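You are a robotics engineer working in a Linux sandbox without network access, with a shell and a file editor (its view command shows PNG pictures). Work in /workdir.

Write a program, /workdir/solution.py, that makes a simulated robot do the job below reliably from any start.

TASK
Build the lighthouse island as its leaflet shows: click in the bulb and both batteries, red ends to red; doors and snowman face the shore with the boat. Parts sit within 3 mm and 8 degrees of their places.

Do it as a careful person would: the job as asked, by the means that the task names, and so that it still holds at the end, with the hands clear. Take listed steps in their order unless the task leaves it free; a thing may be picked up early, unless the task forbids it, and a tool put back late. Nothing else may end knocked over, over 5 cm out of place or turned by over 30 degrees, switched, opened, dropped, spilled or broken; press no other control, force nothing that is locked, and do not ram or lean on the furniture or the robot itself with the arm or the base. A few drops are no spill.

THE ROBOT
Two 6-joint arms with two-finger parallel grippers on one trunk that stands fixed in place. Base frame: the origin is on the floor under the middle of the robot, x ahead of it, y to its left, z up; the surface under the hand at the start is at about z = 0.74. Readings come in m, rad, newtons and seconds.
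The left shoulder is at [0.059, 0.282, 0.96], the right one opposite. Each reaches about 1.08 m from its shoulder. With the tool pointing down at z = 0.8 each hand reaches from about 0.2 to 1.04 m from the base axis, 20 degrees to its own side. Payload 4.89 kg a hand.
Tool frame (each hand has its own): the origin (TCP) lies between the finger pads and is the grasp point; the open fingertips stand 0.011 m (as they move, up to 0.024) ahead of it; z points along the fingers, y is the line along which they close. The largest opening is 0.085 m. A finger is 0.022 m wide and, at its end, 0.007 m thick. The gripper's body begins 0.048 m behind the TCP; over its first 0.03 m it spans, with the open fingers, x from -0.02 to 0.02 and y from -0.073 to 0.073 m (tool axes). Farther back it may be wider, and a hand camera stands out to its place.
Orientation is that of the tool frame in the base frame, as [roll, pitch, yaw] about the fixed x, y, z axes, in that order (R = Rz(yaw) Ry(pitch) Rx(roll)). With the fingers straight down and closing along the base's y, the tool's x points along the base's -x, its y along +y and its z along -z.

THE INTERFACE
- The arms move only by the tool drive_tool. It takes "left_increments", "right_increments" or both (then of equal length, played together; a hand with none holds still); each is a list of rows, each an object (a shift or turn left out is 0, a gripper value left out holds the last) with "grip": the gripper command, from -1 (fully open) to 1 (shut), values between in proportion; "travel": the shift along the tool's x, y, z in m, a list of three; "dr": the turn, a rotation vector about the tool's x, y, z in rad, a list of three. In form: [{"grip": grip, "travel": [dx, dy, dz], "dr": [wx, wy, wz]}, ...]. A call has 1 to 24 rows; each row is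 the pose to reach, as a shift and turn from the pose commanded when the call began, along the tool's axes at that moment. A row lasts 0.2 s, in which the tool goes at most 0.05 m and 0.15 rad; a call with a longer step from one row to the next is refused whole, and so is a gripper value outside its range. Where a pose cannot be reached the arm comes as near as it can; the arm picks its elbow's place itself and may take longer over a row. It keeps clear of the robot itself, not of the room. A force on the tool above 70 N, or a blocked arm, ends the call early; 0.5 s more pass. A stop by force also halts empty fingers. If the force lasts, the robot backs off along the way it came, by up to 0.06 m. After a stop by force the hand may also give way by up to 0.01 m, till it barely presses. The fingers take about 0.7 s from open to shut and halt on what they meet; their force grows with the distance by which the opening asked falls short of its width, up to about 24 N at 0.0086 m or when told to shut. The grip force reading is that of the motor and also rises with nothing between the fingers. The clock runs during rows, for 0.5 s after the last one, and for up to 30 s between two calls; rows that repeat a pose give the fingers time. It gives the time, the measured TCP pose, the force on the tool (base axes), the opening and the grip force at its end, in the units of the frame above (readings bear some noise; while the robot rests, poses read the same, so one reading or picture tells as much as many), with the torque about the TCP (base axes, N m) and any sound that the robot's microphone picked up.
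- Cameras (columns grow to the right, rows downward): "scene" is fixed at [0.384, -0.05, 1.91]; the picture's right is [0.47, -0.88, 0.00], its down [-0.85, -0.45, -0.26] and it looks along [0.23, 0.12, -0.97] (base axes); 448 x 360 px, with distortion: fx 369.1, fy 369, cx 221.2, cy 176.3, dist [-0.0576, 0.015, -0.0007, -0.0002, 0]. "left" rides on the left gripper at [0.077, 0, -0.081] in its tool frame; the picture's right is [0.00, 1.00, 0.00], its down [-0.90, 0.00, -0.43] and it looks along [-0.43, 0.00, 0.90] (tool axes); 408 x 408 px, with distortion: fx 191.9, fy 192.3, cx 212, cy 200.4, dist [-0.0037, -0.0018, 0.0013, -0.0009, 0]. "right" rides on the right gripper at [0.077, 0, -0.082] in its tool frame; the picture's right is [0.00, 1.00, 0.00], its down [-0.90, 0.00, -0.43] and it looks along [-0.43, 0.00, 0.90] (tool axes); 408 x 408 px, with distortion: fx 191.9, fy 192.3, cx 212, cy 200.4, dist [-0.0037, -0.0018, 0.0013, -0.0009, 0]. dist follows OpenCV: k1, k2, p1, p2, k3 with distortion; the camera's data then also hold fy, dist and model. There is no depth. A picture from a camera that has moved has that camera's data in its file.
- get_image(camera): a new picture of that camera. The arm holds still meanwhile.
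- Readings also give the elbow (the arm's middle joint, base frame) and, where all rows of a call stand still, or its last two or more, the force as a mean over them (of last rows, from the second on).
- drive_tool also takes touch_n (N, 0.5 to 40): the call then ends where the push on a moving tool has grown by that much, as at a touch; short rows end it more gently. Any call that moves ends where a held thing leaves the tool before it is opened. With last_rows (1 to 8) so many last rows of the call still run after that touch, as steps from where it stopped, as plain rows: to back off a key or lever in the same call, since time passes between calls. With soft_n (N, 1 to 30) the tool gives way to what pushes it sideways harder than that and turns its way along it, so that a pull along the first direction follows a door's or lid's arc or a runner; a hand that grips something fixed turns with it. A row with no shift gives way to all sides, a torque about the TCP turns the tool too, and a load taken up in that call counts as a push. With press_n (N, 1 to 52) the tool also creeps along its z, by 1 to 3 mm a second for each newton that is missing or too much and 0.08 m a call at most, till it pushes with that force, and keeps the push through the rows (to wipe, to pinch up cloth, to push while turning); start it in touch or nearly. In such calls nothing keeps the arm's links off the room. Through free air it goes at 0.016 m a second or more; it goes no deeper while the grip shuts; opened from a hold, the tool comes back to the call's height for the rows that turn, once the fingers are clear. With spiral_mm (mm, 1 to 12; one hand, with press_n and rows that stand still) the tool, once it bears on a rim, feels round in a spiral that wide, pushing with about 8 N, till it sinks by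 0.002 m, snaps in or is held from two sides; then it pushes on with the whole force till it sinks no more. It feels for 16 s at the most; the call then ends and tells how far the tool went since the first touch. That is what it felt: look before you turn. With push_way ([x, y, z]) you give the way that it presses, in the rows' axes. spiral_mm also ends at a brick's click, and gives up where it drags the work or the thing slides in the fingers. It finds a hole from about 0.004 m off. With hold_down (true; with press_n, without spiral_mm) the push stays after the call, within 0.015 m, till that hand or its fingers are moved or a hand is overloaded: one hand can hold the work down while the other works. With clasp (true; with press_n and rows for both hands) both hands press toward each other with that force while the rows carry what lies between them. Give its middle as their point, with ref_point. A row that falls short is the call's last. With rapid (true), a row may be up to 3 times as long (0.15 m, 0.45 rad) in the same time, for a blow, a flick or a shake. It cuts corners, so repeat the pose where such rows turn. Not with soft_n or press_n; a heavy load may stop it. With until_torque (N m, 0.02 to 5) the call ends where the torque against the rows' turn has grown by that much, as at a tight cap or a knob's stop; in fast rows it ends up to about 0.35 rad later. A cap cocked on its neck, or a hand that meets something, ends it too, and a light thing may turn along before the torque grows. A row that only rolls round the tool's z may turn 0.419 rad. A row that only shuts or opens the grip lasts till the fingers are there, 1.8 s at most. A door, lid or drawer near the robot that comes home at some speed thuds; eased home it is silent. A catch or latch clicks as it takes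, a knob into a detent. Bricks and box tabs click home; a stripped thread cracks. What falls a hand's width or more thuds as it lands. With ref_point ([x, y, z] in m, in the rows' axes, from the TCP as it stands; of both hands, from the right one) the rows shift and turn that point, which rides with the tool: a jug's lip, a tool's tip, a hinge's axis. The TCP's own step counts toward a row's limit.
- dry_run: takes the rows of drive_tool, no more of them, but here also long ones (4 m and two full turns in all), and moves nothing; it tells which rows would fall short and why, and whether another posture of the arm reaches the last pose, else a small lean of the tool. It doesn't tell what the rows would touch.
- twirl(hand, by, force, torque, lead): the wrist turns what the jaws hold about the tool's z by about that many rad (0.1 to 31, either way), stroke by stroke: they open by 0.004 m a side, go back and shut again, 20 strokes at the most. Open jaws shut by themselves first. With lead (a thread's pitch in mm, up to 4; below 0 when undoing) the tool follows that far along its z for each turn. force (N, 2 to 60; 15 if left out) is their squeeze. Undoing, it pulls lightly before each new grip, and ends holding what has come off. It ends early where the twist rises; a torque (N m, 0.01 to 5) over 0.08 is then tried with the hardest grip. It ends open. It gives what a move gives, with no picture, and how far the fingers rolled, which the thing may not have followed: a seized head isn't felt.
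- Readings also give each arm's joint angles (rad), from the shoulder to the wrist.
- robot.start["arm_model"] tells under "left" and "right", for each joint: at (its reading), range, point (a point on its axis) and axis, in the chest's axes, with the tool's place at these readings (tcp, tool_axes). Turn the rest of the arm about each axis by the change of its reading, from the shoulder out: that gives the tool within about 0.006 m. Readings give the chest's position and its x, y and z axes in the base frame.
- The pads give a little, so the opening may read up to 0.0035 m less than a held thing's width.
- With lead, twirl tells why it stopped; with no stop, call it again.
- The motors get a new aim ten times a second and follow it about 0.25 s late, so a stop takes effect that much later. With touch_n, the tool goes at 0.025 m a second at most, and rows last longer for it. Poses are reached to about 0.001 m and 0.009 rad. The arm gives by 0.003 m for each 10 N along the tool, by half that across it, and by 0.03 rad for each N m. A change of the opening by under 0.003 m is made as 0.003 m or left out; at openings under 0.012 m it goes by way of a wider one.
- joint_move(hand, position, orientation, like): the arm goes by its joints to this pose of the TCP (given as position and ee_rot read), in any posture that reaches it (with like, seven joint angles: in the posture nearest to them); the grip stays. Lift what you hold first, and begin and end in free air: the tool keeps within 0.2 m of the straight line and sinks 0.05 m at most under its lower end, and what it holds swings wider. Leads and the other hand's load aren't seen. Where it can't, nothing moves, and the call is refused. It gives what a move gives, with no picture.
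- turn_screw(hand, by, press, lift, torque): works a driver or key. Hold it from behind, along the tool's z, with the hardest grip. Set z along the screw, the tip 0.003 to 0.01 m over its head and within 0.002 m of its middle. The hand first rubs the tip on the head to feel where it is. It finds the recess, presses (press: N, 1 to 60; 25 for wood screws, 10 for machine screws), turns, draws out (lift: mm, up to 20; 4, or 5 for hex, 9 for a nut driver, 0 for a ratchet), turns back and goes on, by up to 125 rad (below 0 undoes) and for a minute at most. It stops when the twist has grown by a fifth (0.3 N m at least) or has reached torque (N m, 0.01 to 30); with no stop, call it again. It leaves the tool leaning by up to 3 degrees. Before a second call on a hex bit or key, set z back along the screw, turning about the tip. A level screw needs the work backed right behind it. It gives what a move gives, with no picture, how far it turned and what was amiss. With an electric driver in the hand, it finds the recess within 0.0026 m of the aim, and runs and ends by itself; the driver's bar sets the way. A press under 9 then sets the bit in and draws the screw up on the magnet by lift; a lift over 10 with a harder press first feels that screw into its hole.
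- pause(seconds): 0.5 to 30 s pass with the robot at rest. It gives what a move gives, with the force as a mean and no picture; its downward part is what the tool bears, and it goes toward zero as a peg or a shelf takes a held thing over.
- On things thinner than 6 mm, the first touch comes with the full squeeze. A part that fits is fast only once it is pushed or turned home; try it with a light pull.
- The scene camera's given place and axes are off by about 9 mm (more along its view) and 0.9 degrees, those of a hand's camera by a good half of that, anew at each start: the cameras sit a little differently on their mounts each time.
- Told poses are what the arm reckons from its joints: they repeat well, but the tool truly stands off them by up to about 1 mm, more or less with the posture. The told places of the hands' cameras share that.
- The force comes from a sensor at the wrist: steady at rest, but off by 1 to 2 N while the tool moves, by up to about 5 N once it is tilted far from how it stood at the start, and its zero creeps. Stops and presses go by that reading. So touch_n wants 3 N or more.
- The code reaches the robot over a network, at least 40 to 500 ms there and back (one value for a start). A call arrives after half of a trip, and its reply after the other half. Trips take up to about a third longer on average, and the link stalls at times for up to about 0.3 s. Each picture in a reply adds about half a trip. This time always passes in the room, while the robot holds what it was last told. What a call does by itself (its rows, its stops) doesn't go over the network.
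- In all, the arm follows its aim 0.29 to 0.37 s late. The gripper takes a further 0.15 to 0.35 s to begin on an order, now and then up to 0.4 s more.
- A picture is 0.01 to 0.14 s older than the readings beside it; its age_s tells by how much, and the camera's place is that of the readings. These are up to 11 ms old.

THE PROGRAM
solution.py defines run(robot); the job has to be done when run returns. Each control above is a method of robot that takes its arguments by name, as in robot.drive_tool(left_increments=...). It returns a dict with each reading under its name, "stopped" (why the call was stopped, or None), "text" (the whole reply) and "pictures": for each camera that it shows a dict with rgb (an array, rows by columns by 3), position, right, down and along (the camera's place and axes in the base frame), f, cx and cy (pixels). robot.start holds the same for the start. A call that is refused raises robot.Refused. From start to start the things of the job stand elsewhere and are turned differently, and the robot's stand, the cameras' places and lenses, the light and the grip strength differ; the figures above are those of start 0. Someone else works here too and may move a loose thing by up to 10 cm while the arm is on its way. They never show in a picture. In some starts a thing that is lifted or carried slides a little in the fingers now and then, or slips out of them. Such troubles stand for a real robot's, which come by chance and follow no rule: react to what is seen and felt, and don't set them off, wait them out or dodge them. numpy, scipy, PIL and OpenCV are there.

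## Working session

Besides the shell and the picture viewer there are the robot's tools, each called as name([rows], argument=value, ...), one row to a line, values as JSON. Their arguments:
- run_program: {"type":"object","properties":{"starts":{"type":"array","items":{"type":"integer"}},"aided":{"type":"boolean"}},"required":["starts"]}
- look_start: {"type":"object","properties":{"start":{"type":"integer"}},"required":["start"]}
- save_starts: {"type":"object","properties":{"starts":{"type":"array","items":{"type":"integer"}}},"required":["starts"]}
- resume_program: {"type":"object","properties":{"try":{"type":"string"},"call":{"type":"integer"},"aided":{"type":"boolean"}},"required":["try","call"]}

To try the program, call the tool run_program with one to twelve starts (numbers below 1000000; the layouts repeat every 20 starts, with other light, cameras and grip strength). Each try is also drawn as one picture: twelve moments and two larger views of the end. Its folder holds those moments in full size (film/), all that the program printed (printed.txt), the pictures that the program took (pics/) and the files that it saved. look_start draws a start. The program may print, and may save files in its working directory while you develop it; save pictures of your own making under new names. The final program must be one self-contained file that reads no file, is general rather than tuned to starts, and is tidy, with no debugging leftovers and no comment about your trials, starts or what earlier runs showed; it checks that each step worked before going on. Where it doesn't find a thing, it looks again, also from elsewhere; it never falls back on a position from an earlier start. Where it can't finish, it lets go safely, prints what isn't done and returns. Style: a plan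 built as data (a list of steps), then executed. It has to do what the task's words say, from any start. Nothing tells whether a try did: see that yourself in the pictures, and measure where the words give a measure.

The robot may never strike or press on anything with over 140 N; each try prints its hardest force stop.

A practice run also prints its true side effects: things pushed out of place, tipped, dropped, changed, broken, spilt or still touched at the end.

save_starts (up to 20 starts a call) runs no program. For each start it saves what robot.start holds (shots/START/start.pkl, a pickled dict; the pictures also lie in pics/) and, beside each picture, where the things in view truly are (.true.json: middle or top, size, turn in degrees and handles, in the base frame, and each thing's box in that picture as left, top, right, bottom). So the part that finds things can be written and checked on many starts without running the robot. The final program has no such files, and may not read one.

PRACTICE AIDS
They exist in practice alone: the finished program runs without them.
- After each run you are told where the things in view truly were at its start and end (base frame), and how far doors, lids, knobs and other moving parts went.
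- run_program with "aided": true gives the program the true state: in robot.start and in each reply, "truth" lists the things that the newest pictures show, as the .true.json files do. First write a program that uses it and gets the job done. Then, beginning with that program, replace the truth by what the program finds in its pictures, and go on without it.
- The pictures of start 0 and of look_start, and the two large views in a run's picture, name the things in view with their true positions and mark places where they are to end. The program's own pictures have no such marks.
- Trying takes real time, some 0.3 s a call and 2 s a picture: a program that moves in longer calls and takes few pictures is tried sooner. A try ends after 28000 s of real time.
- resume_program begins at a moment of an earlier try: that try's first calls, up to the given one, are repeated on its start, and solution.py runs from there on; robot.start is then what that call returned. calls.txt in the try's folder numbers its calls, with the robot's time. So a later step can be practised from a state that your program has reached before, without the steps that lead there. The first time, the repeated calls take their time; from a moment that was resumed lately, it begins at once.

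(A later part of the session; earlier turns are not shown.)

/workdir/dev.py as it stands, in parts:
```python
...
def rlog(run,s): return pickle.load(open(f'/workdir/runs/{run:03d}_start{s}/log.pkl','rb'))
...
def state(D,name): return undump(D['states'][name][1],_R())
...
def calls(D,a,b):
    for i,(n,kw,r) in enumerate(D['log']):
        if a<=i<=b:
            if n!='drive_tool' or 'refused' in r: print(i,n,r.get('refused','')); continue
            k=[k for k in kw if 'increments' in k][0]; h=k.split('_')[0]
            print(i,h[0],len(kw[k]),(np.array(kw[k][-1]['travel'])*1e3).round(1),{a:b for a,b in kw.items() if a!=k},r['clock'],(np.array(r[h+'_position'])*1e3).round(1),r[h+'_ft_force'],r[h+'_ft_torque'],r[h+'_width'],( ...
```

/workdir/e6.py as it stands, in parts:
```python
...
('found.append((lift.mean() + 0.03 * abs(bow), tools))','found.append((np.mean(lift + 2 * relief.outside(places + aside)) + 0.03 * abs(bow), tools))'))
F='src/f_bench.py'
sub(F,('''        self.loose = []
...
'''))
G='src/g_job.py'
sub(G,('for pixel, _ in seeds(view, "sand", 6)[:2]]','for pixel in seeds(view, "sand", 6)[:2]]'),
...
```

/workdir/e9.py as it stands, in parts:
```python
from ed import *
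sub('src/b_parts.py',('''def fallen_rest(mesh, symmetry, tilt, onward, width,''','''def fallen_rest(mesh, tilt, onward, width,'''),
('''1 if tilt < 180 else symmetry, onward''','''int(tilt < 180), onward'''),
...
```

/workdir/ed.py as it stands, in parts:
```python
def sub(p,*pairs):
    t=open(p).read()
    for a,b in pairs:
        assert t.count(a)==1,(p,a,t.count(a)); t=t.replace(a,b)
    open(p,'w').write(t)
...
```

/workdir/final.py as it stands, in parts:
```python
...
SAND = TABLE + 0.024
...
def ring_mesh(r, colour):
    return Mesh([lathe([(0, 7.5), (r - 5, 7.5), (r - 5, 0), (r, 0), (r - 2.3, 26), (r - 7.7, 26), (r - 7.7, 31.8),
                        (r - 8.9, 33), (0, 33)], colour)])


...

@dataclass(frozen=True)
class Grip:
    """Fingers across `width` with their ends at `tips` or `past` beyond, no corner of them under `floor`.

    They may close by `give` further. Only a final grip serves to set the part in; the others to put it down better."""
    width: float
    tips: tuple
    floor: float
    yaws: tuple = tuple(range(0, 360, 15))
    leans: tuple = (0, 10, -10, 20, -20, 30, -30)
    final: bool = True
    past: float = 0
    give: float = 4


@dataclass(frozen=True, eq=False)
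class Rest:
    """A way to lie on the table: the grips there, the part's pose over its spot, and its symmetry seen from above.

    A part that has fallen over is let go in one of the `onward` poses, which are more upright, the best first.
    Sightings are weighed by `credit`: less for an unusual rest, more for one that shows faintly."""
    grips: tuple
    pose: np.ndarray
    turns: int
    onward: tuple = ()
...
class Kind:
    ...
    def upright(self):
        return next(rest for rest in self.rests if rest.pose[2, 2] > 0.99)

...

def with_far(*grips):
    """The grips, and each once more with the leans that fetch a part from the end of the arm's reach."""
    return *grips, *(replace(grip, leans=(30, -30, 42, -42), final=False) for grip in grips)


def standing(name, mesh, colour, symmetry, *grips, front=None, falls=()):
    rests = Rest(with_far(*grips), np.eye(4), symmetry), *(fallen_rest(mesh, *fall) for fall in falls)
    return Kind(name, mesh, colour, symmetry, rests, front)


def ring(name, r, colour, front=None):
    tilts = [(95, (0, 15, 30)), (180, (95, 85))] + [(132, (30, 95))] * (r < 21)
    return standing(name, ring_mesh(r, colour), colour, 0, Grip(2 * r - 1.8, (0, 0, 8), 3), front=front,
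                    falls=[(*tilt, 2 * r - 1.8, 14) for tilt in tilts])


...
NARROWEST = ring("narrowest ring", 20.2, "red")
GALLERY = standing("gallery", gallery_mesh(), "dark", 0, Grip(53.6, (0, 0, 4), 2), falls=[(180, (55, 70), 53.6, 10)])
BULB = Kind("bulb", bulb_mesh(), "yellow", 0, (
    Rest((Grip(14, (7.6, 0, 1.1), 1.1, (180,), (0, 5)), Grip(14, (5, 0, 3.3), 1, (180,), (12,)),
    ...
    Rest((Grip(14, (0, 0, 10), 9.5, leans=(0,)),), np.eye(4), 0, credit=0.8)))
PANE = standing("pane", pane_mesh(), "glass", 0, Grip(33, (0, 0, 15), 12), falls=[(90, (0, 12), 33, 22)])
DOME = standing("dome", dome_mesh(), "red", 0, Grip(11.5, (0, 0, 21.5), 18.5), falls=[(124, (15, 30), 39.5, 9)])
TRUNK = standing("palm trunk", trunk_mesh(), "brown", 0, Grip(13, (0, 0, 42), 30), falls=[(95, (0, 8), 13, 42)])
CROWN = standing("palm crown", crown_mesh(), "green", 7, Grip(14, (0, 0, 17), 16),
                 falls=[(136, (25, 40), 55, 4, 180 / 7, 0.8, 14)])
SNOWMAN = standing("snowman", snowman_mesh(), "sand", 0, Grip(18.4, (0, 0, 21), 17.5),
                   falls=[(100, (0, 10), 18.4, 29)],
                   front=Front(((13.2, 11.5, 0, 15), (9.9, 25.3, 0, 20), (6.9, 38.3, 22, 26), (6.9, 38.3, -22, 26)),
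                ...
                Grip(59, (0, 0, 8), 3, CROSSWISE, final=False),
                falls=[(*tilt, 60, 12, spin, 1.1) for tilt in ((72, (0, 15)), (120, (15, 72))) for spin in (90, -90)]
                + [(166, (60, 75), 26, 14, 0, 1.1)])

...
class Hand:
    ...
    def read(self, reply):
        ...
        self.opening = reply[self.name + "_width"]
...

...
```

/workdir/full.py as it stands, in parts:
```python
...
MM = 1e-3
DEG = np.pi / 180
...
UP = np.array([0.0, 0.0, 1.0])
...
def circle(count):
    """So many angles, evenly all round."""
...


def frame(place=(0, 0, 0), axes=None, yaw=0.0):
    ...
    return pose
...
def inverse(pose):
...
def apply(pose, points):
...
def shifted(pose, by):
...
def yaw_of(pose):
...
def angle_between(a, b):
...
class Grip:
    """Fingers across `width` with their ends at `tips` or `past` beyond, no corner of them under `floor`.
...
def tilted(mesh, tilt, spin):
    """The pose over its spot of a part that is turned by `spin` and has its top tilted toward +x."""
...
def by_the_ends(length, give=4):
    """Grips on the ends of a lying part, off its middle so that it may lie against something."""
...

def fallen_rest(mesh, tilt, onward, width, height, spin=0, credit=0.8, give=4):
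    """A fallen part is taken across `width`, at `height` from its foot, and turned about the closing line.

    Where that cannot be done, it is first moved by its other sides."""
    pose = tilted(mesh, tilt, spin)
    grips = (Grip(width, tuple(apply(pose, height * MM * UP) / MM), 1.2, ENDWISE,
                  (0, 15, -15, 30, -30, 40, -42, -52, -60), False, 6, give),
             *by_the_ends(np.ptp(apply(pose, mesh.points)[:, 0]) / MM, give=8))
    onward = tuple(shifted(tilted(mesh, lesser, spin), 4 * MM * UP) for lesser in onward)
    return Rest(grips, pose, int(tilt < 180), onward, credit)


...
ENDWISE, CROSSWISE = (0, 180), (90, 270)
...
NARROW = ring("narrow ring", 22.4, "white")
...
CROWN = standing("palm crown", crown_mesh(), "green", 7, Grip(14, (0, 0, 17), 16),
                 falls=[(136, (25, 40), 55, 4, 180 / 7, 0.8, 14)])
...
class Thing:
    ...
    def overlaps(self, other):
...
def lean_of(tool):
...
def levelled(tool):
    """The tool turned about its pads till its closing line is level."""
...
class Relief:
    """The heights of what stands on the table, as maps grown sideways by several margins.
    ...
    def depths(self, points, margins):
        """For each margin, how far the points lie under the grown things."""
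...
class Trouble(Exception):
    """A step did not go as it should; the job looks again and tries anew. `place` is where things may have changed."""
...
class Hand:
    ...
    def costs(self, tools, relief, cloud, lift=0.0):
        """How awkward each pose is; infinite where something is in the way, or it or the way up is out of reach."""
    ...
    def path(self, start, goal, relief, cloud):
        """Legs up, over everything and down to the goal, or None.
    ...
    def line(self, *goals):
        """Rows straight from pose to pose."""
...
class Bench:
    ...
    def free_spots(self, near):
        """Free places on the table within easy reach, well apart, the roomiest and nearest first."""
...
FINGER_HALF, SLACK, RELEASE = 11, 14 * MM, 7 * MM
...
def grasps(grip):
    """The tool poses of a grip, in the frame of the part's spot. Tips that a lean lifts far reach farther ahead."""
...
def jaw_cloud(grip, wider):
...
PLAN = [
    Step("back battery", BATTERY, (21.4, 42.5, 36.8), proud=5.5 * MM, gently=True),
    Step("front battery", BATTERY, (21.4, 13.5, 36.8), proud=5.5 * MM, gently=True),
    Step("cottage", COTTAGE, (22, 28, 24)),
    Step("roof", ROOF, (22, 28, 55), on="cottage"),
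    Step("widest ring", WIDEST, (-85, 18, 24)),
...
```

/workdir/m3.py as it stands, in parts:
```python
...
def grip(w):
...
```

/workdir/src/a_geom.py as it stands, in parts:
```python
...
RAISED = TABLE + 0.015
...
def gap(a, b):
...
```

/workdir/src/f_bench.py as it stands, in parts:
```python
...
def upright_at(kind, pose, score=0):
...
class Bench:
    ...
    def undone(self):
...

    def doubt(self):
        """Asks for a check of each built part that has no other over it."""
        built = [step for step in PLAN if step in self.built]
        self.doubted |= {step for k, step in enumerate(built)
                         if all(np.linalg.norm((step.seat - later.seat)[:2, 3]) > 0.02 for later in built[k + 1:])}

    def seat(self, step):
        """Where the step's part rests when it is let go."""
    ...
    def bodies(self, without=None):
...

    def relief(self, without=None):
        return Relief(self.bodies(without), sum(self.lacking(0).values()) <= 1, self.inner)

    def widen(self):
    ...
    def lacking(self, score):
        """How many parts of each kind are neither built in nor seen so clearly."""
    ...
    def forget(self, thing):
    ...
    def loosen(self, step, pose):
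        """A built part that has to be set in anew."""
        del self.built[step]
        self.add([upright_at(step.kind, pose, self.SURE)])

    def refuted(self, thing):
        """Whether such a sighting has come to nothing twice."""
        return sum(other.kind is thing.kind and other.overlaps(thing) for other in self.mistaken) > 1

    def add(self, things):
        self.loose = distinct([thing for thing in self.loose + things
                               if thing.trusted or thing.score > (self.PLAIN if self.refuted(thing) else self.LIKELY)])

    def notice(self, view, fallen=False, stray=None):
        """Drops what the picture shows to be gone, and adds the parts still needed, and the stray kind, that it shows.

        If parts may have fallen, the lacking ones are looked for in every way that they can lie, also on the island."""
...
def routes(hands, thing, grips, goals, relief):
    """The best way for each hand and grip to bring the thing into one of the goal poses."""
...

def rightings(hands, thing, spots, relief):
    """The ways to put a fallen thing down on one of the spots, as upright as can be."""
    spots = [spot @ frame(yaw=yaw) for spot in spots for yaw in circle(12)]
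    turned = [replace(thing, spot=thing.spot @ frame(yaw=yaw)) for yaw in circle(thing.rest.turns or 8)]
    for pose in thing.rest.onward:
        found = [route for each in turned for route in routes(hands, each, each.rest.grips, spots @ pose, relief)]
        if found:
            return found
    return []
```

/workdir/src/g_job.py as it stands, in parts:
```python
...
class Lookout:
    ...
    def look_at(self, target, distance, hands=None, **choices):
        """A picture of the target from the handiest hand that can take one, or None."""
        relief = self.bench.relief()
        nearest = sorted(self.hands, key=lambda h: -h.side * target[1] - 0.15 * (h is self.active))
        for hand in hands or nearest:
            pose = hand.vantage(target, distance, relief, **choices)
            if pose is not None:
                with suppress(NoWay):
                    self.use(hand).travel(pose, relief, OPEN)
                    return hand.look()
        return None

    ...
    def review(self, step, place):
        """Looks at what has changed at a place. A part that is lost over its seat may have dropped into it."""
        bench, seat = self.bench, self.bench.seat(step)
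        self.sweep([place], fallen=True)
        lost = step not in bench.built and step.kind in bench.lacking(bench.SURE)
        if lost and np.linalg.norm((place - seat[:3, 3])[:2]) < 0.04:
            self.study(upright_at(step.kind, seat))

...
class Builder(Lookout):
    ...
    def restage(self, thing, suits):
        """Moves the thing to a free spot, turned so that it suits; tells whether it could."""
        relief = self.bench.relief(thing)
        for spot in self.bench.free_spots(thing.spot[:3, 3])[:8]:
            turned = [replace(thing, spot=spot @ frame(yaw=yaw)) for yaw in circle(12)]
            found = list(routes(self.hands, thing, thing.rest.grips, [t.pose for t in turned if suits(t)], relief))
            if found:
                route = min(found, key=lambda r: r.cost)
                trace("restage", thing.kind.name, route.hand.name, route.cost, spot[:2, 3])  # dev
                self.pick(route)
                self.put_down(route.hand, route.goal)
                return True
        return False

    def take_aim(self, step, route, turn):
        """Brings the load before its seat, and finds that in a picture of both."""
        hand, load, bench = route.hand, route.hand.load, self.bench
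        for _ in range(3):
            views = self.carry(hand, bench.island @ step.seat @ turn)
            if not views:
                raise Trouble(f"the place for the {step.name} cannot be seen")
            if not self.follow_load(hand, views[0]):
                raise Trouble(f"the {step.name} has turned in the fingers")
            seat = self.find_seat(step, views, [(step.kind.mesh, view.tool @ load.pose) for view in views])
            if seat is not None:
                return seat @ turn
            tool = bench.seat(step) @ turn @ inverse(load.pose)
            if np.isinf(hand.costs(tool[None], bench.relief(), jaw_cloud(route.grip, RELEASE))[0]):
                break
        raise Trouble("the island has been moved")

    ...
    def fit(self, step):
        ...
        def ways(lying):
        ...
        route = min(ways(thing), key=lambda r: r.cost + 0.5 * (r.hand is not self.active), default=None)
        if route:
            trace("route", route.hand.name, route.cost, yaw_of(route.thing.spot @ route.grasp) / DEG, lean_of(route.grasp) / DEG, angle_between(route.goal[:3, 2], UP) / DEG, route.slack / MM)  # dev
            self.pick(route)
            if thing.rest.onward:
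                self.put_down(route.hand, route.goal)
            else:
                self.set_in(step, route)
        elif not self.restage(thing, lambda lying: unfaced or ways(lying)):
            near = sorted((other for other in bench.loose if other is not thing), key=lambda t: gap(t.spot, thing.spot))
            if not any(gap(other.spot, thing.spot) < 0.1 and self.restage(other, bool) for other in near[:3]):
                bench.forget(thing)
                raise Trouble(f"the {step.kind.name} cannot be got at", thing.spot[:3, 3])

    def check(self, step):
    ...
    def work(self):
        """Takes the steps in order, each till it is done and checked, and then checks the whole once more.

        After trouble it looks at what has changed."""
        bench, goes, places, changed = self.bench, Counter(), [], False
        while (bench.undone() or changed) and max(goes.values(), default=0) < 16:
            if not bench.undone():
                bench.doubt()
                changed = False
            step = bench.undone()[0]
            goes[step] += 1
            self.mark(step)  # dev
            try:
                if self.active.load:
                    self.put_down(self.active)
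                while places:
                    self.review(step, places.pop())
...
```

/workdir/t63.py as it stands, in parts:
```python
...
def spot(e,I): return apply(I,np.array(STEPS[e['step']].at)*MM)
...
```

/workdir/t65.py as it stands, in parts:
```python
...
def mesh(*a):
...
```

```bash
cd /workdir && cp -r src src_v7 && python - <<'E'
from ed import *
sub('src/f_bench.py',
('''    def relief(self, without=None):
        return Relief(self.bodies(without), sum(self.lacking(0).values()) <= 1, self.inner)
''','''    def relief(self, without=None, also=()):
        return Relief([*self.bodies(without), *also], sum(self.lacking(0).values()) <= 1, self.inner)

    def perched(self):
        """The room that the next part would take up if it is lost because it has dropped on its seat."""
        return [(step.kind.mesh, shifted(self.seat(step), 0.015 * UP)) for step in self.undone()[:1]
                if step not in self.built and step.kind in self.lacking(self.SURE)]
'''),
('''    turned = [replace(thing, spot=thing.spot @ frame(yaw=yaw)) for yaw in circle(thing.rest.turns or 8)]
    for pose in thing.rest.onward:
        found = [route for each in turned for route in routes(hands, each, each.rest.grips, spots @ pose, relief)]
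        if found:
            return found
    return []
''','''    for pose in thing.rest.onward:
        found = removals(hands, thing, spots @ pose, relief)
        if found:
            return found
    return []
'''),
('''def rightings(hands''','''def removals(hands, thing, goals, relief):
    """The ways to bring the thing into one of the goal poses by any grip, and from any side if it lies on its head."""
    turns = circle(thing.rest.turns or 12) if thing.rest.onward else [0]
    turned = [replace(thing, spot=thing.spot @ frame(yaw=yaw)) for yaw in turns]
    return [route for each in turned for route in routes(hands, each, each.rest.grips, goals, relief)]


def rightings(hands'''))
sub('src/g_job.py',
('''        relief = self.bench.relief()
        nearest = sorted''','''        relief = self.bench.relief(also=self.bench.perched())
        nearest = sorted'''),
('''found = list(routes(self.hands, thing, thing.rest.grips, [t.pose for t in turned if suits(t)], relief))''',
 '''found = removals(self.hands, thing, [t.pose for t in turned if suits(t)], relief)'''))
E
./build.sh; cat t95.py; cat src/d_find.py | sed -n 1,175p
```

```text
# re-identify a study and plan
from dev import *
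import sys,time
D=rlog(int(sys.argv[1]),int(sys.argv[2]))
for n in map(int,sys.argv[3:]):
    b,sighting,k,old=state(D,'study%d'%n); V=[pic(D,i,b) for i in pics(D,n-14,n)[-k:]]; t0=time.time()
    t=identify(V,sighting,b.bench.bodies(sighting))
    print(n,[(x.kind.rests.index(x.rest),round(angle_between(x.spot[:3,2],UP)/DEG),round(x.score,2)) for x in identify.found],'->',t.kind.rests.index(t.rest),round(t.score,2),round(time.time()-t0,1))
    for x in identify.found:
        if x.score<0.3: continue
        bench=b.bench; bench.loose=[o for o in bench.loose if not o.overlaps(x)]; R=bench.relief(x); spots=bench.free_spots(x.spot[:3,3])[:3]
        r=rightings(b.hands,x,spots,R); print('   ',x.kind.rests.index(x.rest),[(q.hand.name,round(q.cost,1),q.grip.width,round(lean_of(q.grasp)/DEG),q.slack) for q in sorted(r,key=lambda q:q.cost)[:3]])
# ---------------------------------------------------------------- finding things

@dataclass(eq=False)
class Thing:
    """Something seen lying at a spot: a frame under it, which is level unless the thing leans on something.

    It is `trusted` once it is known to be what it seems, and `faced` once its front is known."""
    kind: Kind
    rest: Rest
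    spot: np.ndarray
    score: float
    trusted: bool = False
    faced: bool = False

    @property
    def askew(self):
        return self.spot[2, 2] < 0.9999

    @property
    def merit(self):
        """Its score, less what it takes to believe that it leans."""
        return self.score - 0.06 * self.askew - 0.05 * angle_between(self.spot[:3, 2], UP)

    def spans(self, places):
        """Which places lie within its bounds, seen from above."""
        points = apply(self.rest.pose, self.kind.mesh.points)[:, :2]
        local = apply(inverse(self.spot), places)[:, :2]
        return ((local > points.min(0) - 2 * MM) & (local < points.max(0) + 2 * MM)).all(1)

    def overlaps(self, other):
        return self.spans(other.spot[None, :3, 3])[0] or other.spans(self.spot[None, :3, 3])[0]

    @property
    def pose(self):
        return self.spot @ self.rest.pose

    @property
    def body(self):
        return self.kind.mesh, self.pose


class Stencil:
    """A grid of points on and round a mesh as a view has it, with the colours due there."""

    def __init__(self, view, kind, pose, n=14):
        mesh = kind.mesh
        colour = kind.colour_at(apply(pose, mesh.points)[:, 2].min())
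        corners = view.pixels(apply(pose, mesh.points))
        low, high = corners.min(0), corners.max(0)
        pitch = np.sqrt((high - low + 1).prod()) / n
        across, down = (np.arange(a - 2.5 * pitch, b + 2.5 * pitch, pitch) for a, b in zip(low, high))
        rays = view.rays(np.dstack(np.meshgrid(across, down)).reshape(-1, 2))
        depth, face = mesh.cast(apply(inverse(pose), view.eye), rays @ pose[:3, :3])
        hit = np.isfinite(depth)
        near = cv2.dilate(hit.reshape(len(down), -1).astype(np.uint8), np.ones((5, 5))).ravel() > 0
        depth[~hit] = np.linalg.norm(apply(pose, mesh.middle) - view.eye)
        hit &= (colour == kind.colour) | (mesh.colours[face] != kind.colour)
        self.view, self.inside = view, hit[near]
        self.points = (view.eye + rays * depth[:, None])[near]
        self.channels = np.array([CHANNEL[c] for c in np.where(hit, mesh.colours[face], colour)[near]], int)

    def match(self, points):
        """About 1 where the points have the colours due and the surroundings have not."""
        rows, columns = self.view.cells(self.view.pixels(points))
        share = self.view.shares[rows, columns, self.channels]
        worth = np.where(self.inside, (share - 0.2) / 0.8, -share) * self.view.free[rows, columns]
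        return worth.sum(-1) / max(self.inside.sum(), 1)


@lru_cache(maxsize=2)
def seeds(view, colour, smallest=0.9):
    """The middles of the picture's patches of a colour, the widest first."""
    patch = (cv2.GaussianBlur(view.shares[..., CHANNEL[colour]], (3, 3), 0) > 0.4) & view.free
    depth = cv2.GaussianBlur(cv2.distanceTransform(patch.astype(np.uint8), cv2.DIST_L2, 5), (3, 3), 0)
    rows, columns = np.nonzero((depth >= cv2.dilate(depth, np.ones((7, 7)))) & (depth > smallest))
    labels, found = cv2.connectedComponents(patch.astype(np.uint8))[1], []
    for cell in sorted(zip(rows, columns), key=lambda c: -depth[c]):
        if all(labels[cell] != labels[other] or np.hypot(*np.subtract(cell, other)) > 2 * depth[other] + 3
               for other in found):
            found.append(cell)
    return [cell[::-1] for cell in found]


def settle(views, kind, rest, spot, span, turn):
    """The spot shifted by up to `span` and turned by up to `turn` till the colours agree best."""
    stencils = [Stencil(view, kind, spot @ rest.pose) for view in views]
    trials = np.array(list(product((0, -1, 1), (0, -1, 1), (0, -1, 1) if turn else (0,))))
    best, step = np.zeros(3), np.array([span, span, turn]) / 2
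    for _ in range(5):
        moves = best + trials * step
        spots = np.array([frame(spot[:3, 3] + (x, y, 0), yaw=yaw_of(spot) + yaw) for x, y, yaw in moves])
        changes = spots @ inverse(spot)
        scores = sum(s.match(s.points @ changes[:, :3, :3].transpose(0, 2, 1) + changes[:, None, :3, 3])
                     for s in stencils) / len(stencils)
        best, step = moves[scores.argmax()], step * 0.55
    return scores.max(), spots[scores.argmax()]


def hoop_match(view, mesh, pose, shifts):
    """For each shift of the pose, how well the mesh's hoops then lie on lines of their shade."""
    def match(some):
        return (ridges[view.cells(view.pixels(points + some[:, None]))] * mesh.hoops[:, 3]).mean(1)

    points = apply(pose, mesh.hoops[:, :3])
    ridges = view.ridges(points[:, 2].min() + shifts[:, 2].min())
    return in_batches(match, shifts, 300)


def rate(view, kind, pose, covers=()):
    """How surely the picture shows the kind in this pose, from 0 to 1."""
    if len(kind.mesh.hoops):
        looks = 2.5 * hoop_match(view, kind.mesh, pose, np.zeros((1, 3)))[0]
    else:
        stencil = Stencil(view, kind, pose)
        looks = max(stencil.match(stencil.points), 0.25)
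    return np.sqrt(np.clip(looks, 0, 1)) * support(view, kind.mesh, pose, covers)


def sharpen(views, thing, covers=(), reaches=(4, 3, 2, 1.5), tilt=0.0):
    """The thing fitted to the edges in the pictures, and rated by the best two; it may rise and tip if given a tilt."""
    kind, rest = thing.kind, thing.rest
    spread = (0.01, 0.01, 0.03 * tilt, tilt, tilt, 0.3 * bool(rest.turns))
    pose = refine(kind.mesh, thing.pose, views, spread, covers, reaches, thing.spot)
    score = np.mean(sorted(rate(view, kind, pose, covers) for view in views)[-2:])
    return replace(thing, spot=pose @ inverse(rest.pose), score=rest.credit * score)


def search(views, kind, rest, place, span, yaws):
    """The best colour match for a kind near a place."""
    turn = (yaws[1] - yaws[0]) / 2 if len(yaws) > 1 else 0
    return max((settle(views, kind, rest, frame(place, yaw=yaw), span, turn) for yaw in yaws), key=lambda m: m[0])


def yaws_of(rest, step):
    return np.arange(0, 360 / rest.turns - 1, step) * DEG if rest.turns else np.zeros(1)


def guesses(view, kind, rest, level, wanted):
    """Things of the kind that the picture may show at a level; `wanted` picks among places."""
    points = apply(rest.pose, kind.mesh.points)
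    if len(kind.mesh.hoops):
        busy = cv2.blur(np.abs(view.ridges(level)), (15, 15))
        pixels = np.argwhere(busy > 0.1 + np.median(busy[view.free]))[::2, ::-1]
        places = view.on_level(np.r_[pixels, [view.centre]], level + points[:, 2].max() / 2)
        places[:, 2] = level
        places = places[wanted(places)]
        for yaw in yaws_of(rest, 15) if len(places) else ():
            scores = hoop_match(view, kind.mesh, frame(yaw=yaw) @ rest.pose, places)
            if scores.max() > 0.15:
                yield Thing(kind, rest, frame(places[scores.argmax()], yaw=yaw), scores.max())
        return
    colour = kind.colour_at(level)
    height = 0.6 * points[kind.mesh.faces[kind.mesh.colours == colour], 2].max()
    for pixel in seeds(view, colour):
        place = view.on_level([pixel], level + height) - height * UP
        if wanted(place)[0]:
            span = np.linalg.norm(points[:, :2], axis=1).max()
            score, spot = search([view], kind, rest, place[0], span, yaws_of(rest, 45 if rest.turns < 4 else 26))
            if score > 0.25:
                yield Thing(kind, rest, spot, score)


def tumble(things, rated, spread, scales, chance):
    """The best thing that comes of shifting and tipping the best ones at random, less and less."""
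    pivot = frame(apply(things[0].rest.pose, things[0].kind.mesh.middle))
    best = [rated(thing) for thing in things]
    for scale, keep, tries in scales:
        best = sorted(best, key=lambda t: -t.merit)[:keep]
        best += [rated(replace(thing, spot=thing.spot @ pivot @ twist(step) @ inverse(pivot)))
                 for thing in best for step in scale * chance.normal(0, spread, (tries, 6))]
    return max(best, key=lambda t: t.merit)


def find_askew(views, kind, rest, middle, covers):
    """The kind near a point, tipped any way from its rest: first by its colours, if it has any, then by its edges."""
```

```bash
cd /workdir && cat > t96.py <<'E'
# can the studied thing be got at?
from dev import *
import sys,time
for a in sys.argv[1:]:
    run,start,*w=a.split(':'); D=rlog(int(run),int(start))
    ks=[k for k in D['states'] if k.startswith('study')]; k=ks[int(w[0]) if w else -3]
    b,sighting,n,t=state(D,k); bench=b.bench
    for h in b.hands: h.tried=[]
    bench.loose=[o for o in bench.loose if not o.overlaps(t) and o is not sighting]
    R=bench.relief(t); spots=bench.free_spots(t.spot[:3,3])[:2]; t0=time.time()
    t=replace(t,kind=[s.kind for s in PLAN if s.kind.name==t.kind.name][0]) if 0 else t
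    r=removals(b.hands,t,[s@frame(yaw=y)@t.rest.pose for s in spots for y in circle(12)],R)
    print(a,k,t.kind.name,t.kind.rests.index(t.rest),(apply(inverse(bench.island),t.spot[:3,3])/MM).round(),round((yaw_of(t.spot)-yaw_of(bench.island))/DEG),round(angle_between(t.spot[:3,2],UP)/DEG),
      'removals',[(q.hand.name,round(q.cost,1),round(q.grip.width),round(lean_of(q.grasp)/DEG)) for q in sorted(r,key=lambda q:q.cost)[:3]],'rightings',len(rightings(b.hands,t,spots,R)) if t.rest.onward else '-',round(time.time()-t0,1))
E
python t96.py 36:255 36:244 36:249 36:241 35:223 35:225; sed -n 1,60p devlog.py
```

```text
36:255 study351 narrow ring 2 [-31. -19.  24.] 4 0 removals [] rightings 0 1.1
36:244 study607 palm crown 1 [119. -25.  24.] 34 0 removals [] rightings 0 0.1
36:249 study589 pane 1 [-212.  202.   -1.] -4 1 removals [] rightings 0 0.1
36:241 study480 bulb 0 [-98.  28. 170.] 137 25 removals [] rightings - 0.1
35:223 study521 palm trunk 1 [ 78. -10.  24.] 237 0 removals [('right', np.float64(7.8), 74, 20), ('left', np.float64(7.8), 74, -10), ('right', np.float64(8.5), 74, -10)] rightings 0 0.2
35:225 study754 palm crown 0 [69. 48.  0.] 26 0 removals [] rightings - 0.1
# development only: records every reply of the robot, and the builder's state at each step
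import pickle,time,io,traceback,sys
import full
class Logged:
    def __init__(s,robot):
        s.r=robot; s.start=robot.start; s.Refused=robot.Refused; s.log=[('start',{},robot.start)]; s.t0=time.time()
    def __getattr__(s,name):
        f=getattr(s.r,name)
        def call(**kw):
            try: r=f(**kw)
            except s.Refused as e: s.log.append((name,kw,{'refused':str(e)})); raise
            s.log.append((name,kw,r))
            if name=='get_image': full.TRACE.append('    [pic %d %s]'%(len(s.log)-1,kw['camera']))
            return r
        return call
    def save(s,**extra):
        pickle.dump(dict(log=s.log,wall=(s.t0,time.time()),**extra),open('log.pkl','wb'))
        open('trace.txt','w').write('\n'.join(full.TRACE)+'\n')
def registry():
    R={}
    for n,k in vars(full).items():
        if isinstance(k,full.Kind):
            R["K"+n]=k; R["M"+n]=k.mesh
            for i,r in enumerate(k.rests): R['R%s%d'%(n,i)]=r
    for s in full.PLAN: R['S'+s.name]=s
    return R
def dump(b,what=None):
    R={id(v):k for k,v in registry().items()}; R[id(b.hands[0].robot)]='robot'; f=io.BytesIO()
    class P(pickle.Pickler):
        def persistent_id(s,o): return R.get(id(o))
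    P(f).dump(what or b); return f.getvalue()
def undump(data,robot):
    R=registry(); R['robot']=robot
    class U(pickle.Unpickler):
        def persistent_load(s,k): return R[k]
    return U(io.BytesIO(data)).load()
```

```bash
cd /workdir && cat t91.py; grep -n "study" runs/035_start225/trace.txt | tail -22 | cut -c1-100; python t91.py 36 244 607
```

```text
# t91.py run start studyN... : the views of a study with its result drawn
from dev import *
import sys
D=rlog(int(sys.argv[1]),int(sys.argv[2])); ims=[]
for n in map(int,sys.argv[3:]):
    b,sighting,k,thing=state(D,'study%d'%n)
    idx=pics(D,n-14,n)[-k:]
    for i in idx:
        v=pic(D,i,b); ims.append(overlay(v,[thing.body],size=400,half=70,c=np.round(v.pixels(apply(thing.pose,thing.kind.mesh.middle))).astype(int),lab=f'{i} {thing.score:.2f} {rate(v,thing.kind,thing.pose,b.bench.bodies(sighting)):.2f}',covers=b.bench.bodies(sighting)))
grid(ims,3)
52:study battery 3 0 [ 0.52 -0.12  0.78] 17.77 0.57
69:study battery 3 0 [ 0.43 -0.34  0.74] 0. 0.62
230:study narrow ring 3 2 [ 0.45 -0.17  0.76] 0. 0.48
248:study narrow ring 3 1 [0.51 0.06 0.74] 0. 0.65
337:study pane 3 1 [0.82 0.13 0.74] 0.77 0.07
371:study dome 3 0 [ 0.42 -0.11  0.93] 0.24 0.53
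422:study palm trunk 3 0 [ 0.57 -0.23  0.76] 0. 0.66
457:study palm crown 3 1 [ 0.6  -0.15  0.74] 0. 0.22
467:study palm crown 3 1 [ 0.58 -0.15  0.77] 26.7 0.37
475:study palm crown 3 1 [ 0.59 -0.15  0.77] 38.82 0.37
483:study palm crown 3 0 [ 0.58 -0.14  0.74] 0. 0.23
516:study palm crown 3 1 [ 0.58 -0.15  0.77] 26.01 0.31
536:study palm crown 3 1 [ 0.58 -0.15  0.77] 27.23 0.38
544:study palm crown 3 1 [ 0.58 -0.15  0.77] 27.62 0.39
552:study palm crown 3 1 [ 0.59 -0.17  0.74] 0. 0.22
590:study palm crown 3 0 [ 0.57 -0.14  0.74] 0. 0.22
605:study palm crown 3 0 [ 0.57 -0.14  0.74] 0. 0.22
657:study palm crown 3 0 [ 0.59 -0.15  0.74] 0. 0.17
674:study palm crown 3 0 [ 0.57 -0.23  0.83] 0. 0.13
```

View /workdir/v/a.png

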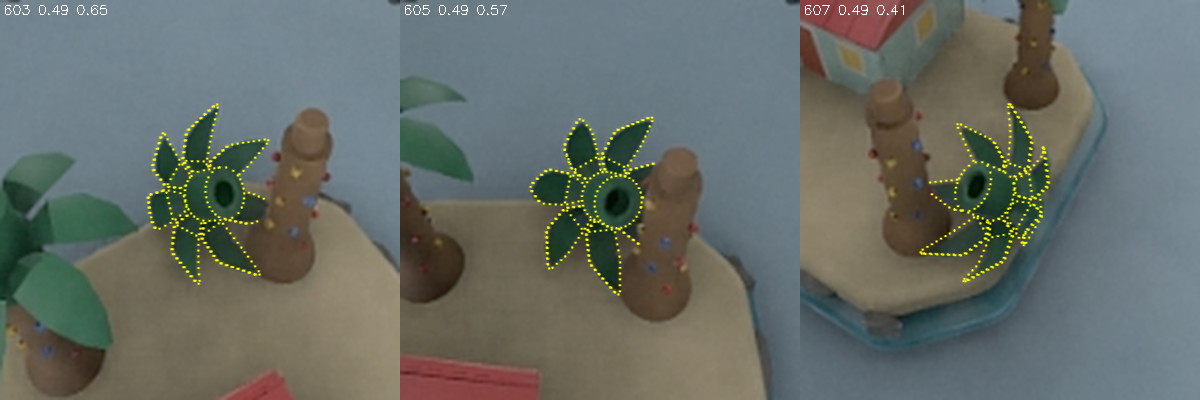

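```bash
cd /workdir && python - <<'E'
from ed import *
sub('src/b_parts.py',
('''def fallen_rest(mesh, tilt, onward, width, height, spin=0, credit=0.8, give=4):
    """A fallen part is taken across `width`, at `height` from its foot, and turned about the closing line.

    Where that cannot be done, it is first moved by its other sides."""
    pose = tilted(mesh, tilt, spin)
    grips = (Grip(width, tuple(apply(pose, height * MM * UP) / MM), 1.2, ENDWISE,
                  (0, 15, -15, 30, -30, 40, -42, -52, -60), False, 6, give),
             *by_the_ends(np.ptp(apply(pose, mesh.points)[:, 0]) / MM, give=8))
''','''def fallen_rest(mesh, tilt, onward, width, height, spin=0, credit=0.8, give=4, pinches=()):
    """A fallen part is taken across `width`, at `height` from its foot, and turned about the closing line.

    Where that cannot be done, it is first moved by its other sides, or by one of the narrow pinches."""
    pose = tilted(mesh, tilt, spin)
    grips = (Grip(width, tuple(apply(pose, height * MM * UP) / MM), 1.2, ENDWISE,
                  (0, 15, -15, 30, -30, 40, -42, -52, -60), False, 6, give),
             *by_the_ends(np.ptp(apply(pose, mesh.points)[:, 0]) / MM, give=8), *pinches)
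'''))
E
python - <<'E'
import sys; sys.path.insert(0,'/workdir')
from full import *
r=CROWN.rests[1]
for h in (0,3,5,10.6,28): print(h,(apply(r.pose,(0,0,h*MM))/MM).round(1))
print((apply(r.pose,CROWN.mesh.points)/MM).min(0),(apply(r.pose,CROWN.mesh.points)/MM).max(0))
r=NARROW.rests[2]; print((r.pose*[1,1,1,1000]).round(2))
E
```

```text
0 [-2.4  0.  23.1]
3 [-0.3  0.  20.9]
5 [ 1.1  0.  19.5]
10.6 [ 4.9  0.  15.4]
28 [17.   0.   2.9]
[-20.68499339 -28.09169155   0.        ] [20.68499339 28.09169155 42.48461494]
[[  -1.    0.    0.    0.]
 [   0.    1.    0.    0.]
 [  -0.    0.   -1.   33.]
 [   0.    0.    0. 1000.]]
```

```bash
cd /workdir && python - <<'E'
from ed import *
s=open('src/b_parts.py').read()
a=s.index('def fallen_rest('); b=s.index('def with_far(')
s=s[:a]+'''@dataclass(frozen=True)
class Fall:
    """A way to fall over. The part is then taken across `width`, at `height` from its foot, and turned more upright.

    Where that cannot be done, it is first moved by its other sides or by one of the narrow `pinches`."""
    tilt: float
    onward: tuple
    width: float
    height: float
    spin: float = 0
    credit: float = 0.8
    give: float = 4
    pinches: tuple = ()

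    def rest(self, mesh):
        pose = tilted(mesh, self.tilt, self.spin)
        across = Grip(self.width, tuple(apply(pose, self.height * MM * UP) / MM), 1.2, ENDWISE,
                      (0, 15, -15, 30, -30, 40, -42, -52, -60), False, 6, self.give)
        ends = by_the_ends(np.ptp(apply(pose, mesh.points)[:, 0]) / MM, give=8)
        onward = tuple(shifted(tilted(mesh, lesser, self.spin), 4 * MM * UP) for lesser in self.onward)
        return Rest((across, *ends, *self.pinches), pose, int(self.tilt < 180), onward, self.credit)


'''+s[b:]
open('src/b_parts.py','w').write(s)
sub('src/b_parts.py',
('*(fallen_rest(mesh, *fall) for fall in falls)','*(fall.rest(mesh) for fall in falls)'),
('''    tilts = [(95, (0, 15, 30)), (180, (95, 85))] + [(132, (30, 95))] * (r < 21)
    return standing(name, ring_mesh(r, colour), colour, 0, Grip(2 * r - 1.8, (0, 0, 8), 3), front=front,
                    falls=[(*tilt, 2 * r - 1.8, 14) for tilt in tilts])
''','''    width, by_wall = 2 * r - 1.8, Grip(8.7, (0, r - 4.3, 27.5), 26, ENDWISE, (0,), False)
    falls = [Fall(95, (0, 15, 30), width, 14), Fall(180, (95, 85), width, 14, pinches=(by_wall,))]
    return standing(name, ring_mesh(r, colour), colour, 0, Grip(width, (0, 0, 8), 3), front=front,
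                    falls=falls + [Fall(132, (30, 95), width, 14)] * (r < 21))
'''),
('''Grip(53.6, (0, 0, 4), 2), falls=[(180, (55, 70), 53.6, 10)])''','''Grip(53.6, (0, 0, 4), 2),
                   falls=[Fall(180, (55, 70), 53.6, 10)])'''),
('falls=[(90, (0, 12), 33, 22)]','falls=[Fall(90, (0, 12), 33, 22)]'),
('falls=[(124, (15, 30), 39.5, 9)]','falls=[Fall(124, (15, 30), 39.5, 9)]'),
('falls=[(95, (0, 8), 13, 42)]','falls=[Fall(95, (0, 8), 13, 42)]'),
('falls=[(136, (25, 40), 55, 4, 180 / 7, 0.8, 14)])','''falls=[Fall(136, (25, 40), 55, 4, spin=180 / 7, give=14,
                             pinches=(Grip(16.2, (-1, 0, 18), 16, ENDWISE, (0, 15, -15), False),))])'''),
('falls=[(100, (0, 10), 18.4, 29)]','falls=[Fall(100, (0, 10), 18.4, 29)]'),
('''falls=[(*tilt, 60, 12, spin, 1.1) for tilt in ((72, (0, 15)), (120, (15, 72))) for spin in (90, -90)]
                + [(166, (60, 75), 26, 14, 0, 1.1)])''','''falls=[*(Fall(tilt, onward, 60, 12, spin, credit=1.1)
                         for tilt, onward in ((72, (0, 15)), (120, (15, 72))) for spin in (90, -90)),
                       Fall(166, (60, 75), 26, 14, credit=1.1)])'''))
E
./build.sh; ./mkfinal.sh; python lint.py; awk 'length>120' final.py; python t96.py 36:255 36:244 35:223; grep -n "^== front palm crown\|^== narrow ring" runs/036_start244/trace.txt runs/036_start255/trace.txt; python - <<'E'
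from dev import *
for s in (244,255):
    D=rlog(36,s); print(s,[k for k in D['states'] if k.startswith('@')][-20:])
E
```

```text
unused def run
36:255 study351 narrow ring 2 [-31. -19.  24.] 4 0 removals [('right', np.float64(3.0), 9, 0), ('right', np.float64(3.1), 9, 0), ('left', np.float64(3.1), 9, 0)] rightings 0 1.3
36:244 study607 palm crown 1 [119. -25.  24.] 34 0 removals [] rightings 0 0.1
35:223 study521 palm trunk 1 [ 78. -10.  24.] 237 0 removals [('right', np.float64(7.8), 74, 20), ('left', np.float64(7.8), 74, -10), ('right', np.float64(8.5), 74, -10)] rightings 0 0.2
runs/036_start244/trace.txt:222:== narrow ring 228
runs/036_start244/trace.txt:489:== front palm crown 491
runs/036_start255/trace.txt:238:== narrow ring 235
244 ['@464', '@476', '@478', '@489', '@491', '@503', '@511', '@519', '@527', '@535', '@543', '@551', '@559', '@567', '@575', '@583', '@591', '@599', '@607', '@615']
255 ['@201', '@220', '@222', '@233', '@235', '@247', '@255', '@263', '@271', '@279', '@287', '@295', '@303', '@311', '@319', '@327', '@335', '@343', '@351', '@359']
```

```bash
cd /workdir && cat > t97.py <<'E'
from dev import *
import sys
run,start=sys.argv[1].split(':'); D=rlog(int(run),int(start))
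k=[k for k in D['states'] if k.startswith('study')][-3]
b,sighting,n,t=state(D,k); bench=b.bench
bench.loose=[o for o in bench.loose if not o.overlaps(t) and o is not sighting]; R=bench.relief(t)
g=t.rest.grips[int(sys.argv[2])]; T=np.array([levelled(x) for x in t.spot@grasps(g)]); C=jaw_cloud(g,RELEASE)
for tool in T:
    P=apply(tool,C); d=R.depths(P,[0])[0]; j=d.argmax()
    print(round((yaw_of(tool)-yaw_of(t.spot))/DEG),round(lean_of(tool)/DEG),'depth',round(d[j]/MM,1),(d>0).sum(),'at',(apply(inverse(bench.island),P[j])/MM).round(),'tool pt',(C[j]/MM).round(),[h.costs(tool[None],R,C,0.05).round(1) for h in b.hands])
E
python t97.py 36:244 3
```

```text
0 0 depth 12.1 17 at [106.  18.  89.] tool pt [-14.  44. -23.] [array([inf]), array([inf])]
0 15 depth 11.2 2 at [105. -44.  77.] tool pt [ 12.  -7. -14.] [array([inf]), array([inf])]
0 -15 depth 19.2 49 at [120.  14.  77.] tool pt [-14.  32. -15.] [array([inf]), array([inf])]
-180 0 depth 12.1 15 at [106.  18.  89.] tool pt [ 14. -44. -23.] [array([inf]), array([inf])]
-180 15 depth 20.1 48 at [119.  17.  79.] tool pt [ 14. -36. -17.] [array([inf]), array([inf])]
-180 -15 depth 11.2 1 at [105. -44.  77.] tool pt [-12.   7. -14.] [array([inf]), array([inf])]
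```

```bash
cd /workdir && python - <<'E'
from ed import *
sub('src/b_parts.py',
('''pinches=(Grip(16.2, (-1, 0, 18), 16, ENDWISE, (0, 15, -15), False),))])''','''pinches=(Grip(16.5, (-1, 0, 18), 16, (0, 20, -20, 160, 180, 200), (0, 10, -10), False),))])'''))
E
./build.sh; ./mkfinal.sh; awk 'length>120' final.py; python t96.py 36:244;  python t97.py 36:244 3; echo "resume 0 036_start244 503 front palm crown" > mode.txt
```

```text
36:244 study607 palm crown 1 [119. -25.  24.] 34 0 removals [] rightings 0 0.2
0 0 depth 12.1 20 at [105.  18.  89.] tool pt [-14.  44. -23.] [array([inf]), array([inf])]
0 10 depth 7.3 4 at [98. 14. 91.] tool pt [-14.  44. -23.] [array([inf]), array([inf])]
0 -10 depth 18.5 41 at [116.  15.  80.] tool pt [-14.  35. -16.] [array([inf]), array([inf])]
20 0 depth 11.6 12 at [100. -36.  85.] tool pt [ 20.   9. -19.] [array([inf]), array([inf])]
20 10 depth 38.2 22 at [105. -32.  50.] tool pt [12.  7. 15.] [array([inf]), array([inf])]
20 -10 depth 17.0 17 at [104.  10.  78.] tool pt [-14.  33. -15.] [array([inf]), array([inf])]
-20 0 depth 11.8 39 at [112.  18.  89.] tool pt [ -5.  44. -23.] [array([inf]), array([inf])]
-20 10 depth 34.4 35 at [105. -37.  62.] tool pt [12. -7.  2.] [array([inf]), array([inf])]
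-20 -10 depth 11.9 31 at [115.  19.  89.] tool pt [  1.  44. -23.] [array([inf]), array([inf])]
-200 0 depth 11.6 37 at [102. -39.  85.] tool pt [-20.   9. -19.] [array([inf]), array([inf])]
-200 10 depth 12.2 24 at [117.  19.  88.] tool pt [  1. -44. -23.] [array([inf]), array([inf])]
-200 -10 depth 38.2 41 at [107. -36.  50.] tool pt [-12.   7.  15.] [array([inf]), array([inf])]
-180 0 depth 12.1 15 at [105.  18.  89.] tool pt [ 14. -44. -23.] [array([inf]), array([inf])]
-180 10 depth 18.9 39 at [116.  16.  81.] tool pt [ 14. -36. -17.] [array([inf]), array([inf])]
-180 -10 depth 7.3 4 at [98. 14. 91.] tool pt [ 14. -44. -23.] [array([inf]), array([inf])]
-160 0 depth 11.6 9 at [100. -36.  85.] tool pt [-20.  -9. -19.] [array([inf]), array([inf])]
-160 10 depth 16.3 17 at [103.  11.  79.] tool pt [ 14. -34. -16.] [array([inf]), array([inf])]
-160 -10 depth 33.9 23 at [103. -34.  62.] tool pt [-12.  -7.   2.] [array([inf]), array([inf])]
```

```bash
cd /workdir && grep -n "RAISED" src/*.py | head -3; python - <<'E'
from ed import *
sub('src/b_parts.py',
('''pinches=(Grip(16.5, (-1, 0, 18), 16, (0, 20, -20, 160, 180, 200), (0, 10, -10), False),))])''','''pinches=(Grip(16.2, (-1, 0, 18), 16, ENDWISE, (0, 10, -10), False),))])'''))
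sub('src/f_bench.py',
('''    def doubt(self):
        """Asks for a check of each built part that has no other over it."""
        built = [step for step in PLAN if step in self.built]
        self.doubted |= {step for k, step in enumerate(built)
                         if all(np.linalg.norm((step.seat - later.seat)[:2, 3]) > 0.02 for later in built[k + 1:])}
''','''    def tops(self):
        """The built parts that have no other over them."""
        built = [step for step in PLAN if step in self.built]
        return [step for k, step in enumerate(built)
                if all(apart(step.seat, later.seat) > 0.02 for later in built[k + 1:])]
'''),
('''        del self.built[step]
        self.add([upright_at(step.kind, pose, self.SURE)])
''','''        del self.built[step]
        thing = upright_at(step.kind, pose, self.SURE)
        self.add([thing])
        return thing

    def neighbours(self, thing):
        """What stands close round a thing: loose parts, and then, if it lies on the island, built ones to take off."""
        for other in sorted(self.loose, key=lambda t: apart(t.spot, thing.spot)):
            if 0.008 < apart(other.spot, thing.spot) < 0.1:
                yield other
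        for step in sorted(self.tops(), key=lambda s: apart(self.seat(s), thing.spot)):
            if thing.spot[2, 3] > RAISED and not step.proud and 0.025 * (step.on is not None) < apart(self.seat(step), thing.spot) < 0.1:
                yield self.loosen(step, self.island @ self.built[step])
'''))
sub('src/g_job.py',
('''        elif not self.restage(thing, lambda lying: unfaced or ways(lying)):
            near = sorted((other for other in bench.loose if other is not thing), key=lambda t: gap(t.spot, thing.spot))
            if not any(gap(other.spot, thing.spot) < 0.1 and self.restage(other, bool) for other in near[:3]):
                bench.forget(thing)
                raise Trouble(f"the {step.kind.name} cannot be got at", thing.spot[:3, 3])
''','''        else:
            self.fetch_out(thing, lambda lying: unfaced or ways(lying))
'''),
('''    def take_aim(''','''    def fetch_out(self, thing, suits):
        """Restages the thing. Till that can be done, what stands round it is moved away."""
        for _ in range(4):
            if self.restage(thing, suits):
                return
            if not any(self.restage(other, bool) for other in self.bench.neighbours(thing)):
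                break
        self.bench.forget(thing)
        raise Trouble(f"the {thing.kind.name} cannot be got at", thing.spot[:3, 3])

    def take_aim('''),
('''                bench.doubt()
''','''                bench.doubted.update(bench.tops())
'''),
('''np.linalg.norm((place - seat[:3, 3])[:2]) < 0.04''','''apart(frame(place), seat) < 0.04'''))
E
grep -n "def gap" -A4 src/a_geom.py; grep -n "np.linalg.norm((.*)\[:2, 3\]" src/*.py
```

```text
src/a_geom.py:25:RAISED = TABLE + 0.015
src/b_parts.py:163:        return "red" if self.colour == "sand" and height > RAISED else self.colour
src/c_view.py:86:        return self.lines[int(height > RAISED)]
84:def gap(a, b):
85-    return np.linalg.norm(a[:3, 3] - b[:3, 3])
86-
87-
88-def in_batches(function, items, size):
```

```bash
cd /workdir && python - <<'E'
from ed import *
sub('src/a_geom.py',
('''    return np.linalg.norm(a[:3, 3] - b[:3, 3])
''','''    return np.linalg.norm(a[:3, 3] - b[:3, 3])


def apart(a, b):
    """The gap as seen from above."""
    return np.linalg.norm(a[:2, 3] - b[:2, 3])
'''))
sub('src/f_bench.py',
('''if it lies on the island, built ones''','''if it lies on the sand, built ones'''),
('''            if thing.spot[2, 3] > RAISED and not step.proud and 0.025 * (step.on is not None) < apart(self.seat(step), thing.spot) < 0.1:
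''','''            if abs(thing.spot[2, 3] - SAND) < 0.015 and not step.proud and apart(self.seat(step), thing.spot) < 0.1:
'''))
E
./build.sh; ./mkfinal.sh; python lint.py; awk 'length>120' final.py; cat mode.txt; python - <<'E'
from dev import *
D=rlog(36,244); calls(D,498,504)
E
```

```text
unused def run
resume 0 036_start244 503 front palm crown
498 get_image 
499 r 6 [ 36.9   0.1 -19.3] {'touch_n': 7} 977.8 [736.3 -67.3 905.7] [0.5, -0.3, -0.4] [0.04, 0.06, -0.02] 0.0133  
500 r 2 [0. 0. 0.] {} 979.4 [736.3 -67.2 905.7] [0.6, -0.3, -0.1] [0.04, 0.09, -0.03] 0.0233  
501 r 2 [ -0.2   0.  -40. ] {} 980.6 [736.7 -67.2 945.5] [0.0, -0.5, 0.0] [0.05, -0.01, -0.04] 0.0233  
502 r 1 [0. 0. 0.] {} 982.1 [736.7 -67.2 945.4] [0.0, -0.6, -0.1] [0.08, -0.02, -0.03] 0.0  
503 r 3 [ -0.3   0.  -55. ] {} 983.5 [ 736.5  -67.3 1000.4] [0.6, -0.6, -0.3] [0.08, 0.07, -0.02] 0.0  
504 r 9 [21.3 21.9 69.6] {} 986.2 [706.4 -67.5 930.7] [0.9, -1.2, 0.6] [0.17, 0.11, 0.03] 0.0847  
```

resume_program(try="036_start244", call=503, aided=true)

```text
start 244: the program ran to its end; ended at 1640 s after 238 calls; force stops 0; side effects: none; picture: runs/037_start244/film.png
truly, at the start (base frame, m): island base middle [0.624, -0.064, 0.761], turned 16.0 degrees; widest tower ring middle [0.849, 0.262, 0.756], turned 71.0 degrees; wide tower ring middle [0.846, 0.158, 0.756], turned -57.0 degrees; medium tower ring middle [0.967, 0.282, 0.756], turned -15.0 degrees; narrow tower ring middle [0.591, 0.085, 0.756], turned -3.0 degrees; narrowest tower ring middle [0.691, 0.134, 0.756], turned 0.0 degrees; lighthouse gallery middle [0.636, 0.225, 0.75], turned 85.0 degrees; lantern pane middle [0.751, 0.246, 0.758], turned 31.0 degrees; lantern dome middle [0.833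, 0.353, 0.757], turned -63.0 degrees; keeper cottage middle [0.534, -0.423, 0.759], turned 53.0 degrees; cottage roof middle [0.873, -0.191, 0.762], turned -105.0 degrees; palm trunk middle [0.664, -0.224, 0.776], turned 25.0 degrees; palm crown middle [0.679, -0.462, 0.754], turned -162.0 degrees; palm trunk middle [0.793, -0.423, 0.776], turned -180.0 degrees; palm crown middle [0.951, -0.381, 0.754], turned 95.0 degrees; little rowboat middle [0.734, -0.343, 0.753], turned -58.0 degrees
truly, at the end (base frame, m): island base middle [0.624, -0.064, 0.761], turned 16.0 degrees; widest tower ring middle [0.538, -0.071, 0.78], turned 18.0 degrees; wide tower ring middle [0.538, -0.071, 0.806], turned -86.0 degrees; medium tower ring middle [0.538, -0.07, 0.832], turned -59.0 degrees; narrow tower ring middle [0.538, -0.07, 0.858], turned 14.0 degrees; lighthouse gallery middle [0.537, -0.07, 0.904], turned 53.0 degrees; lantern dome middle [0.537, -0.07, 0.952], turned -110.0 degrees; keeper cottage middle [0.638, -0.031, 0.783], turned 16.0 degrees; cottage roof middle [0.638, -0.032, 0.817], turned -164.0 degrees; palm trunk middle [0.717, 0.0, 0.8], turned -135.0 degrees; palm crown middle [0.715, -0.001, 0.842], turned -138.0 degrees; palm trunk middle [0.365, -0.582, 0.748], turned -9.0 degrees; palm crown middle [0.75, -0.049, 0.776], turned 149.0 degrees; little rowboat middle [0.734, -0.343, 0.753], turned -58.0 degrees; sand snowman middle [0.735, -0.229, 0.766], turned 80.0 degrees; longish driftwood stick middle [0.66, -0.686, 0.748], turned -86.0 degrees
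['front palm trunk', 'front palm crown']
```

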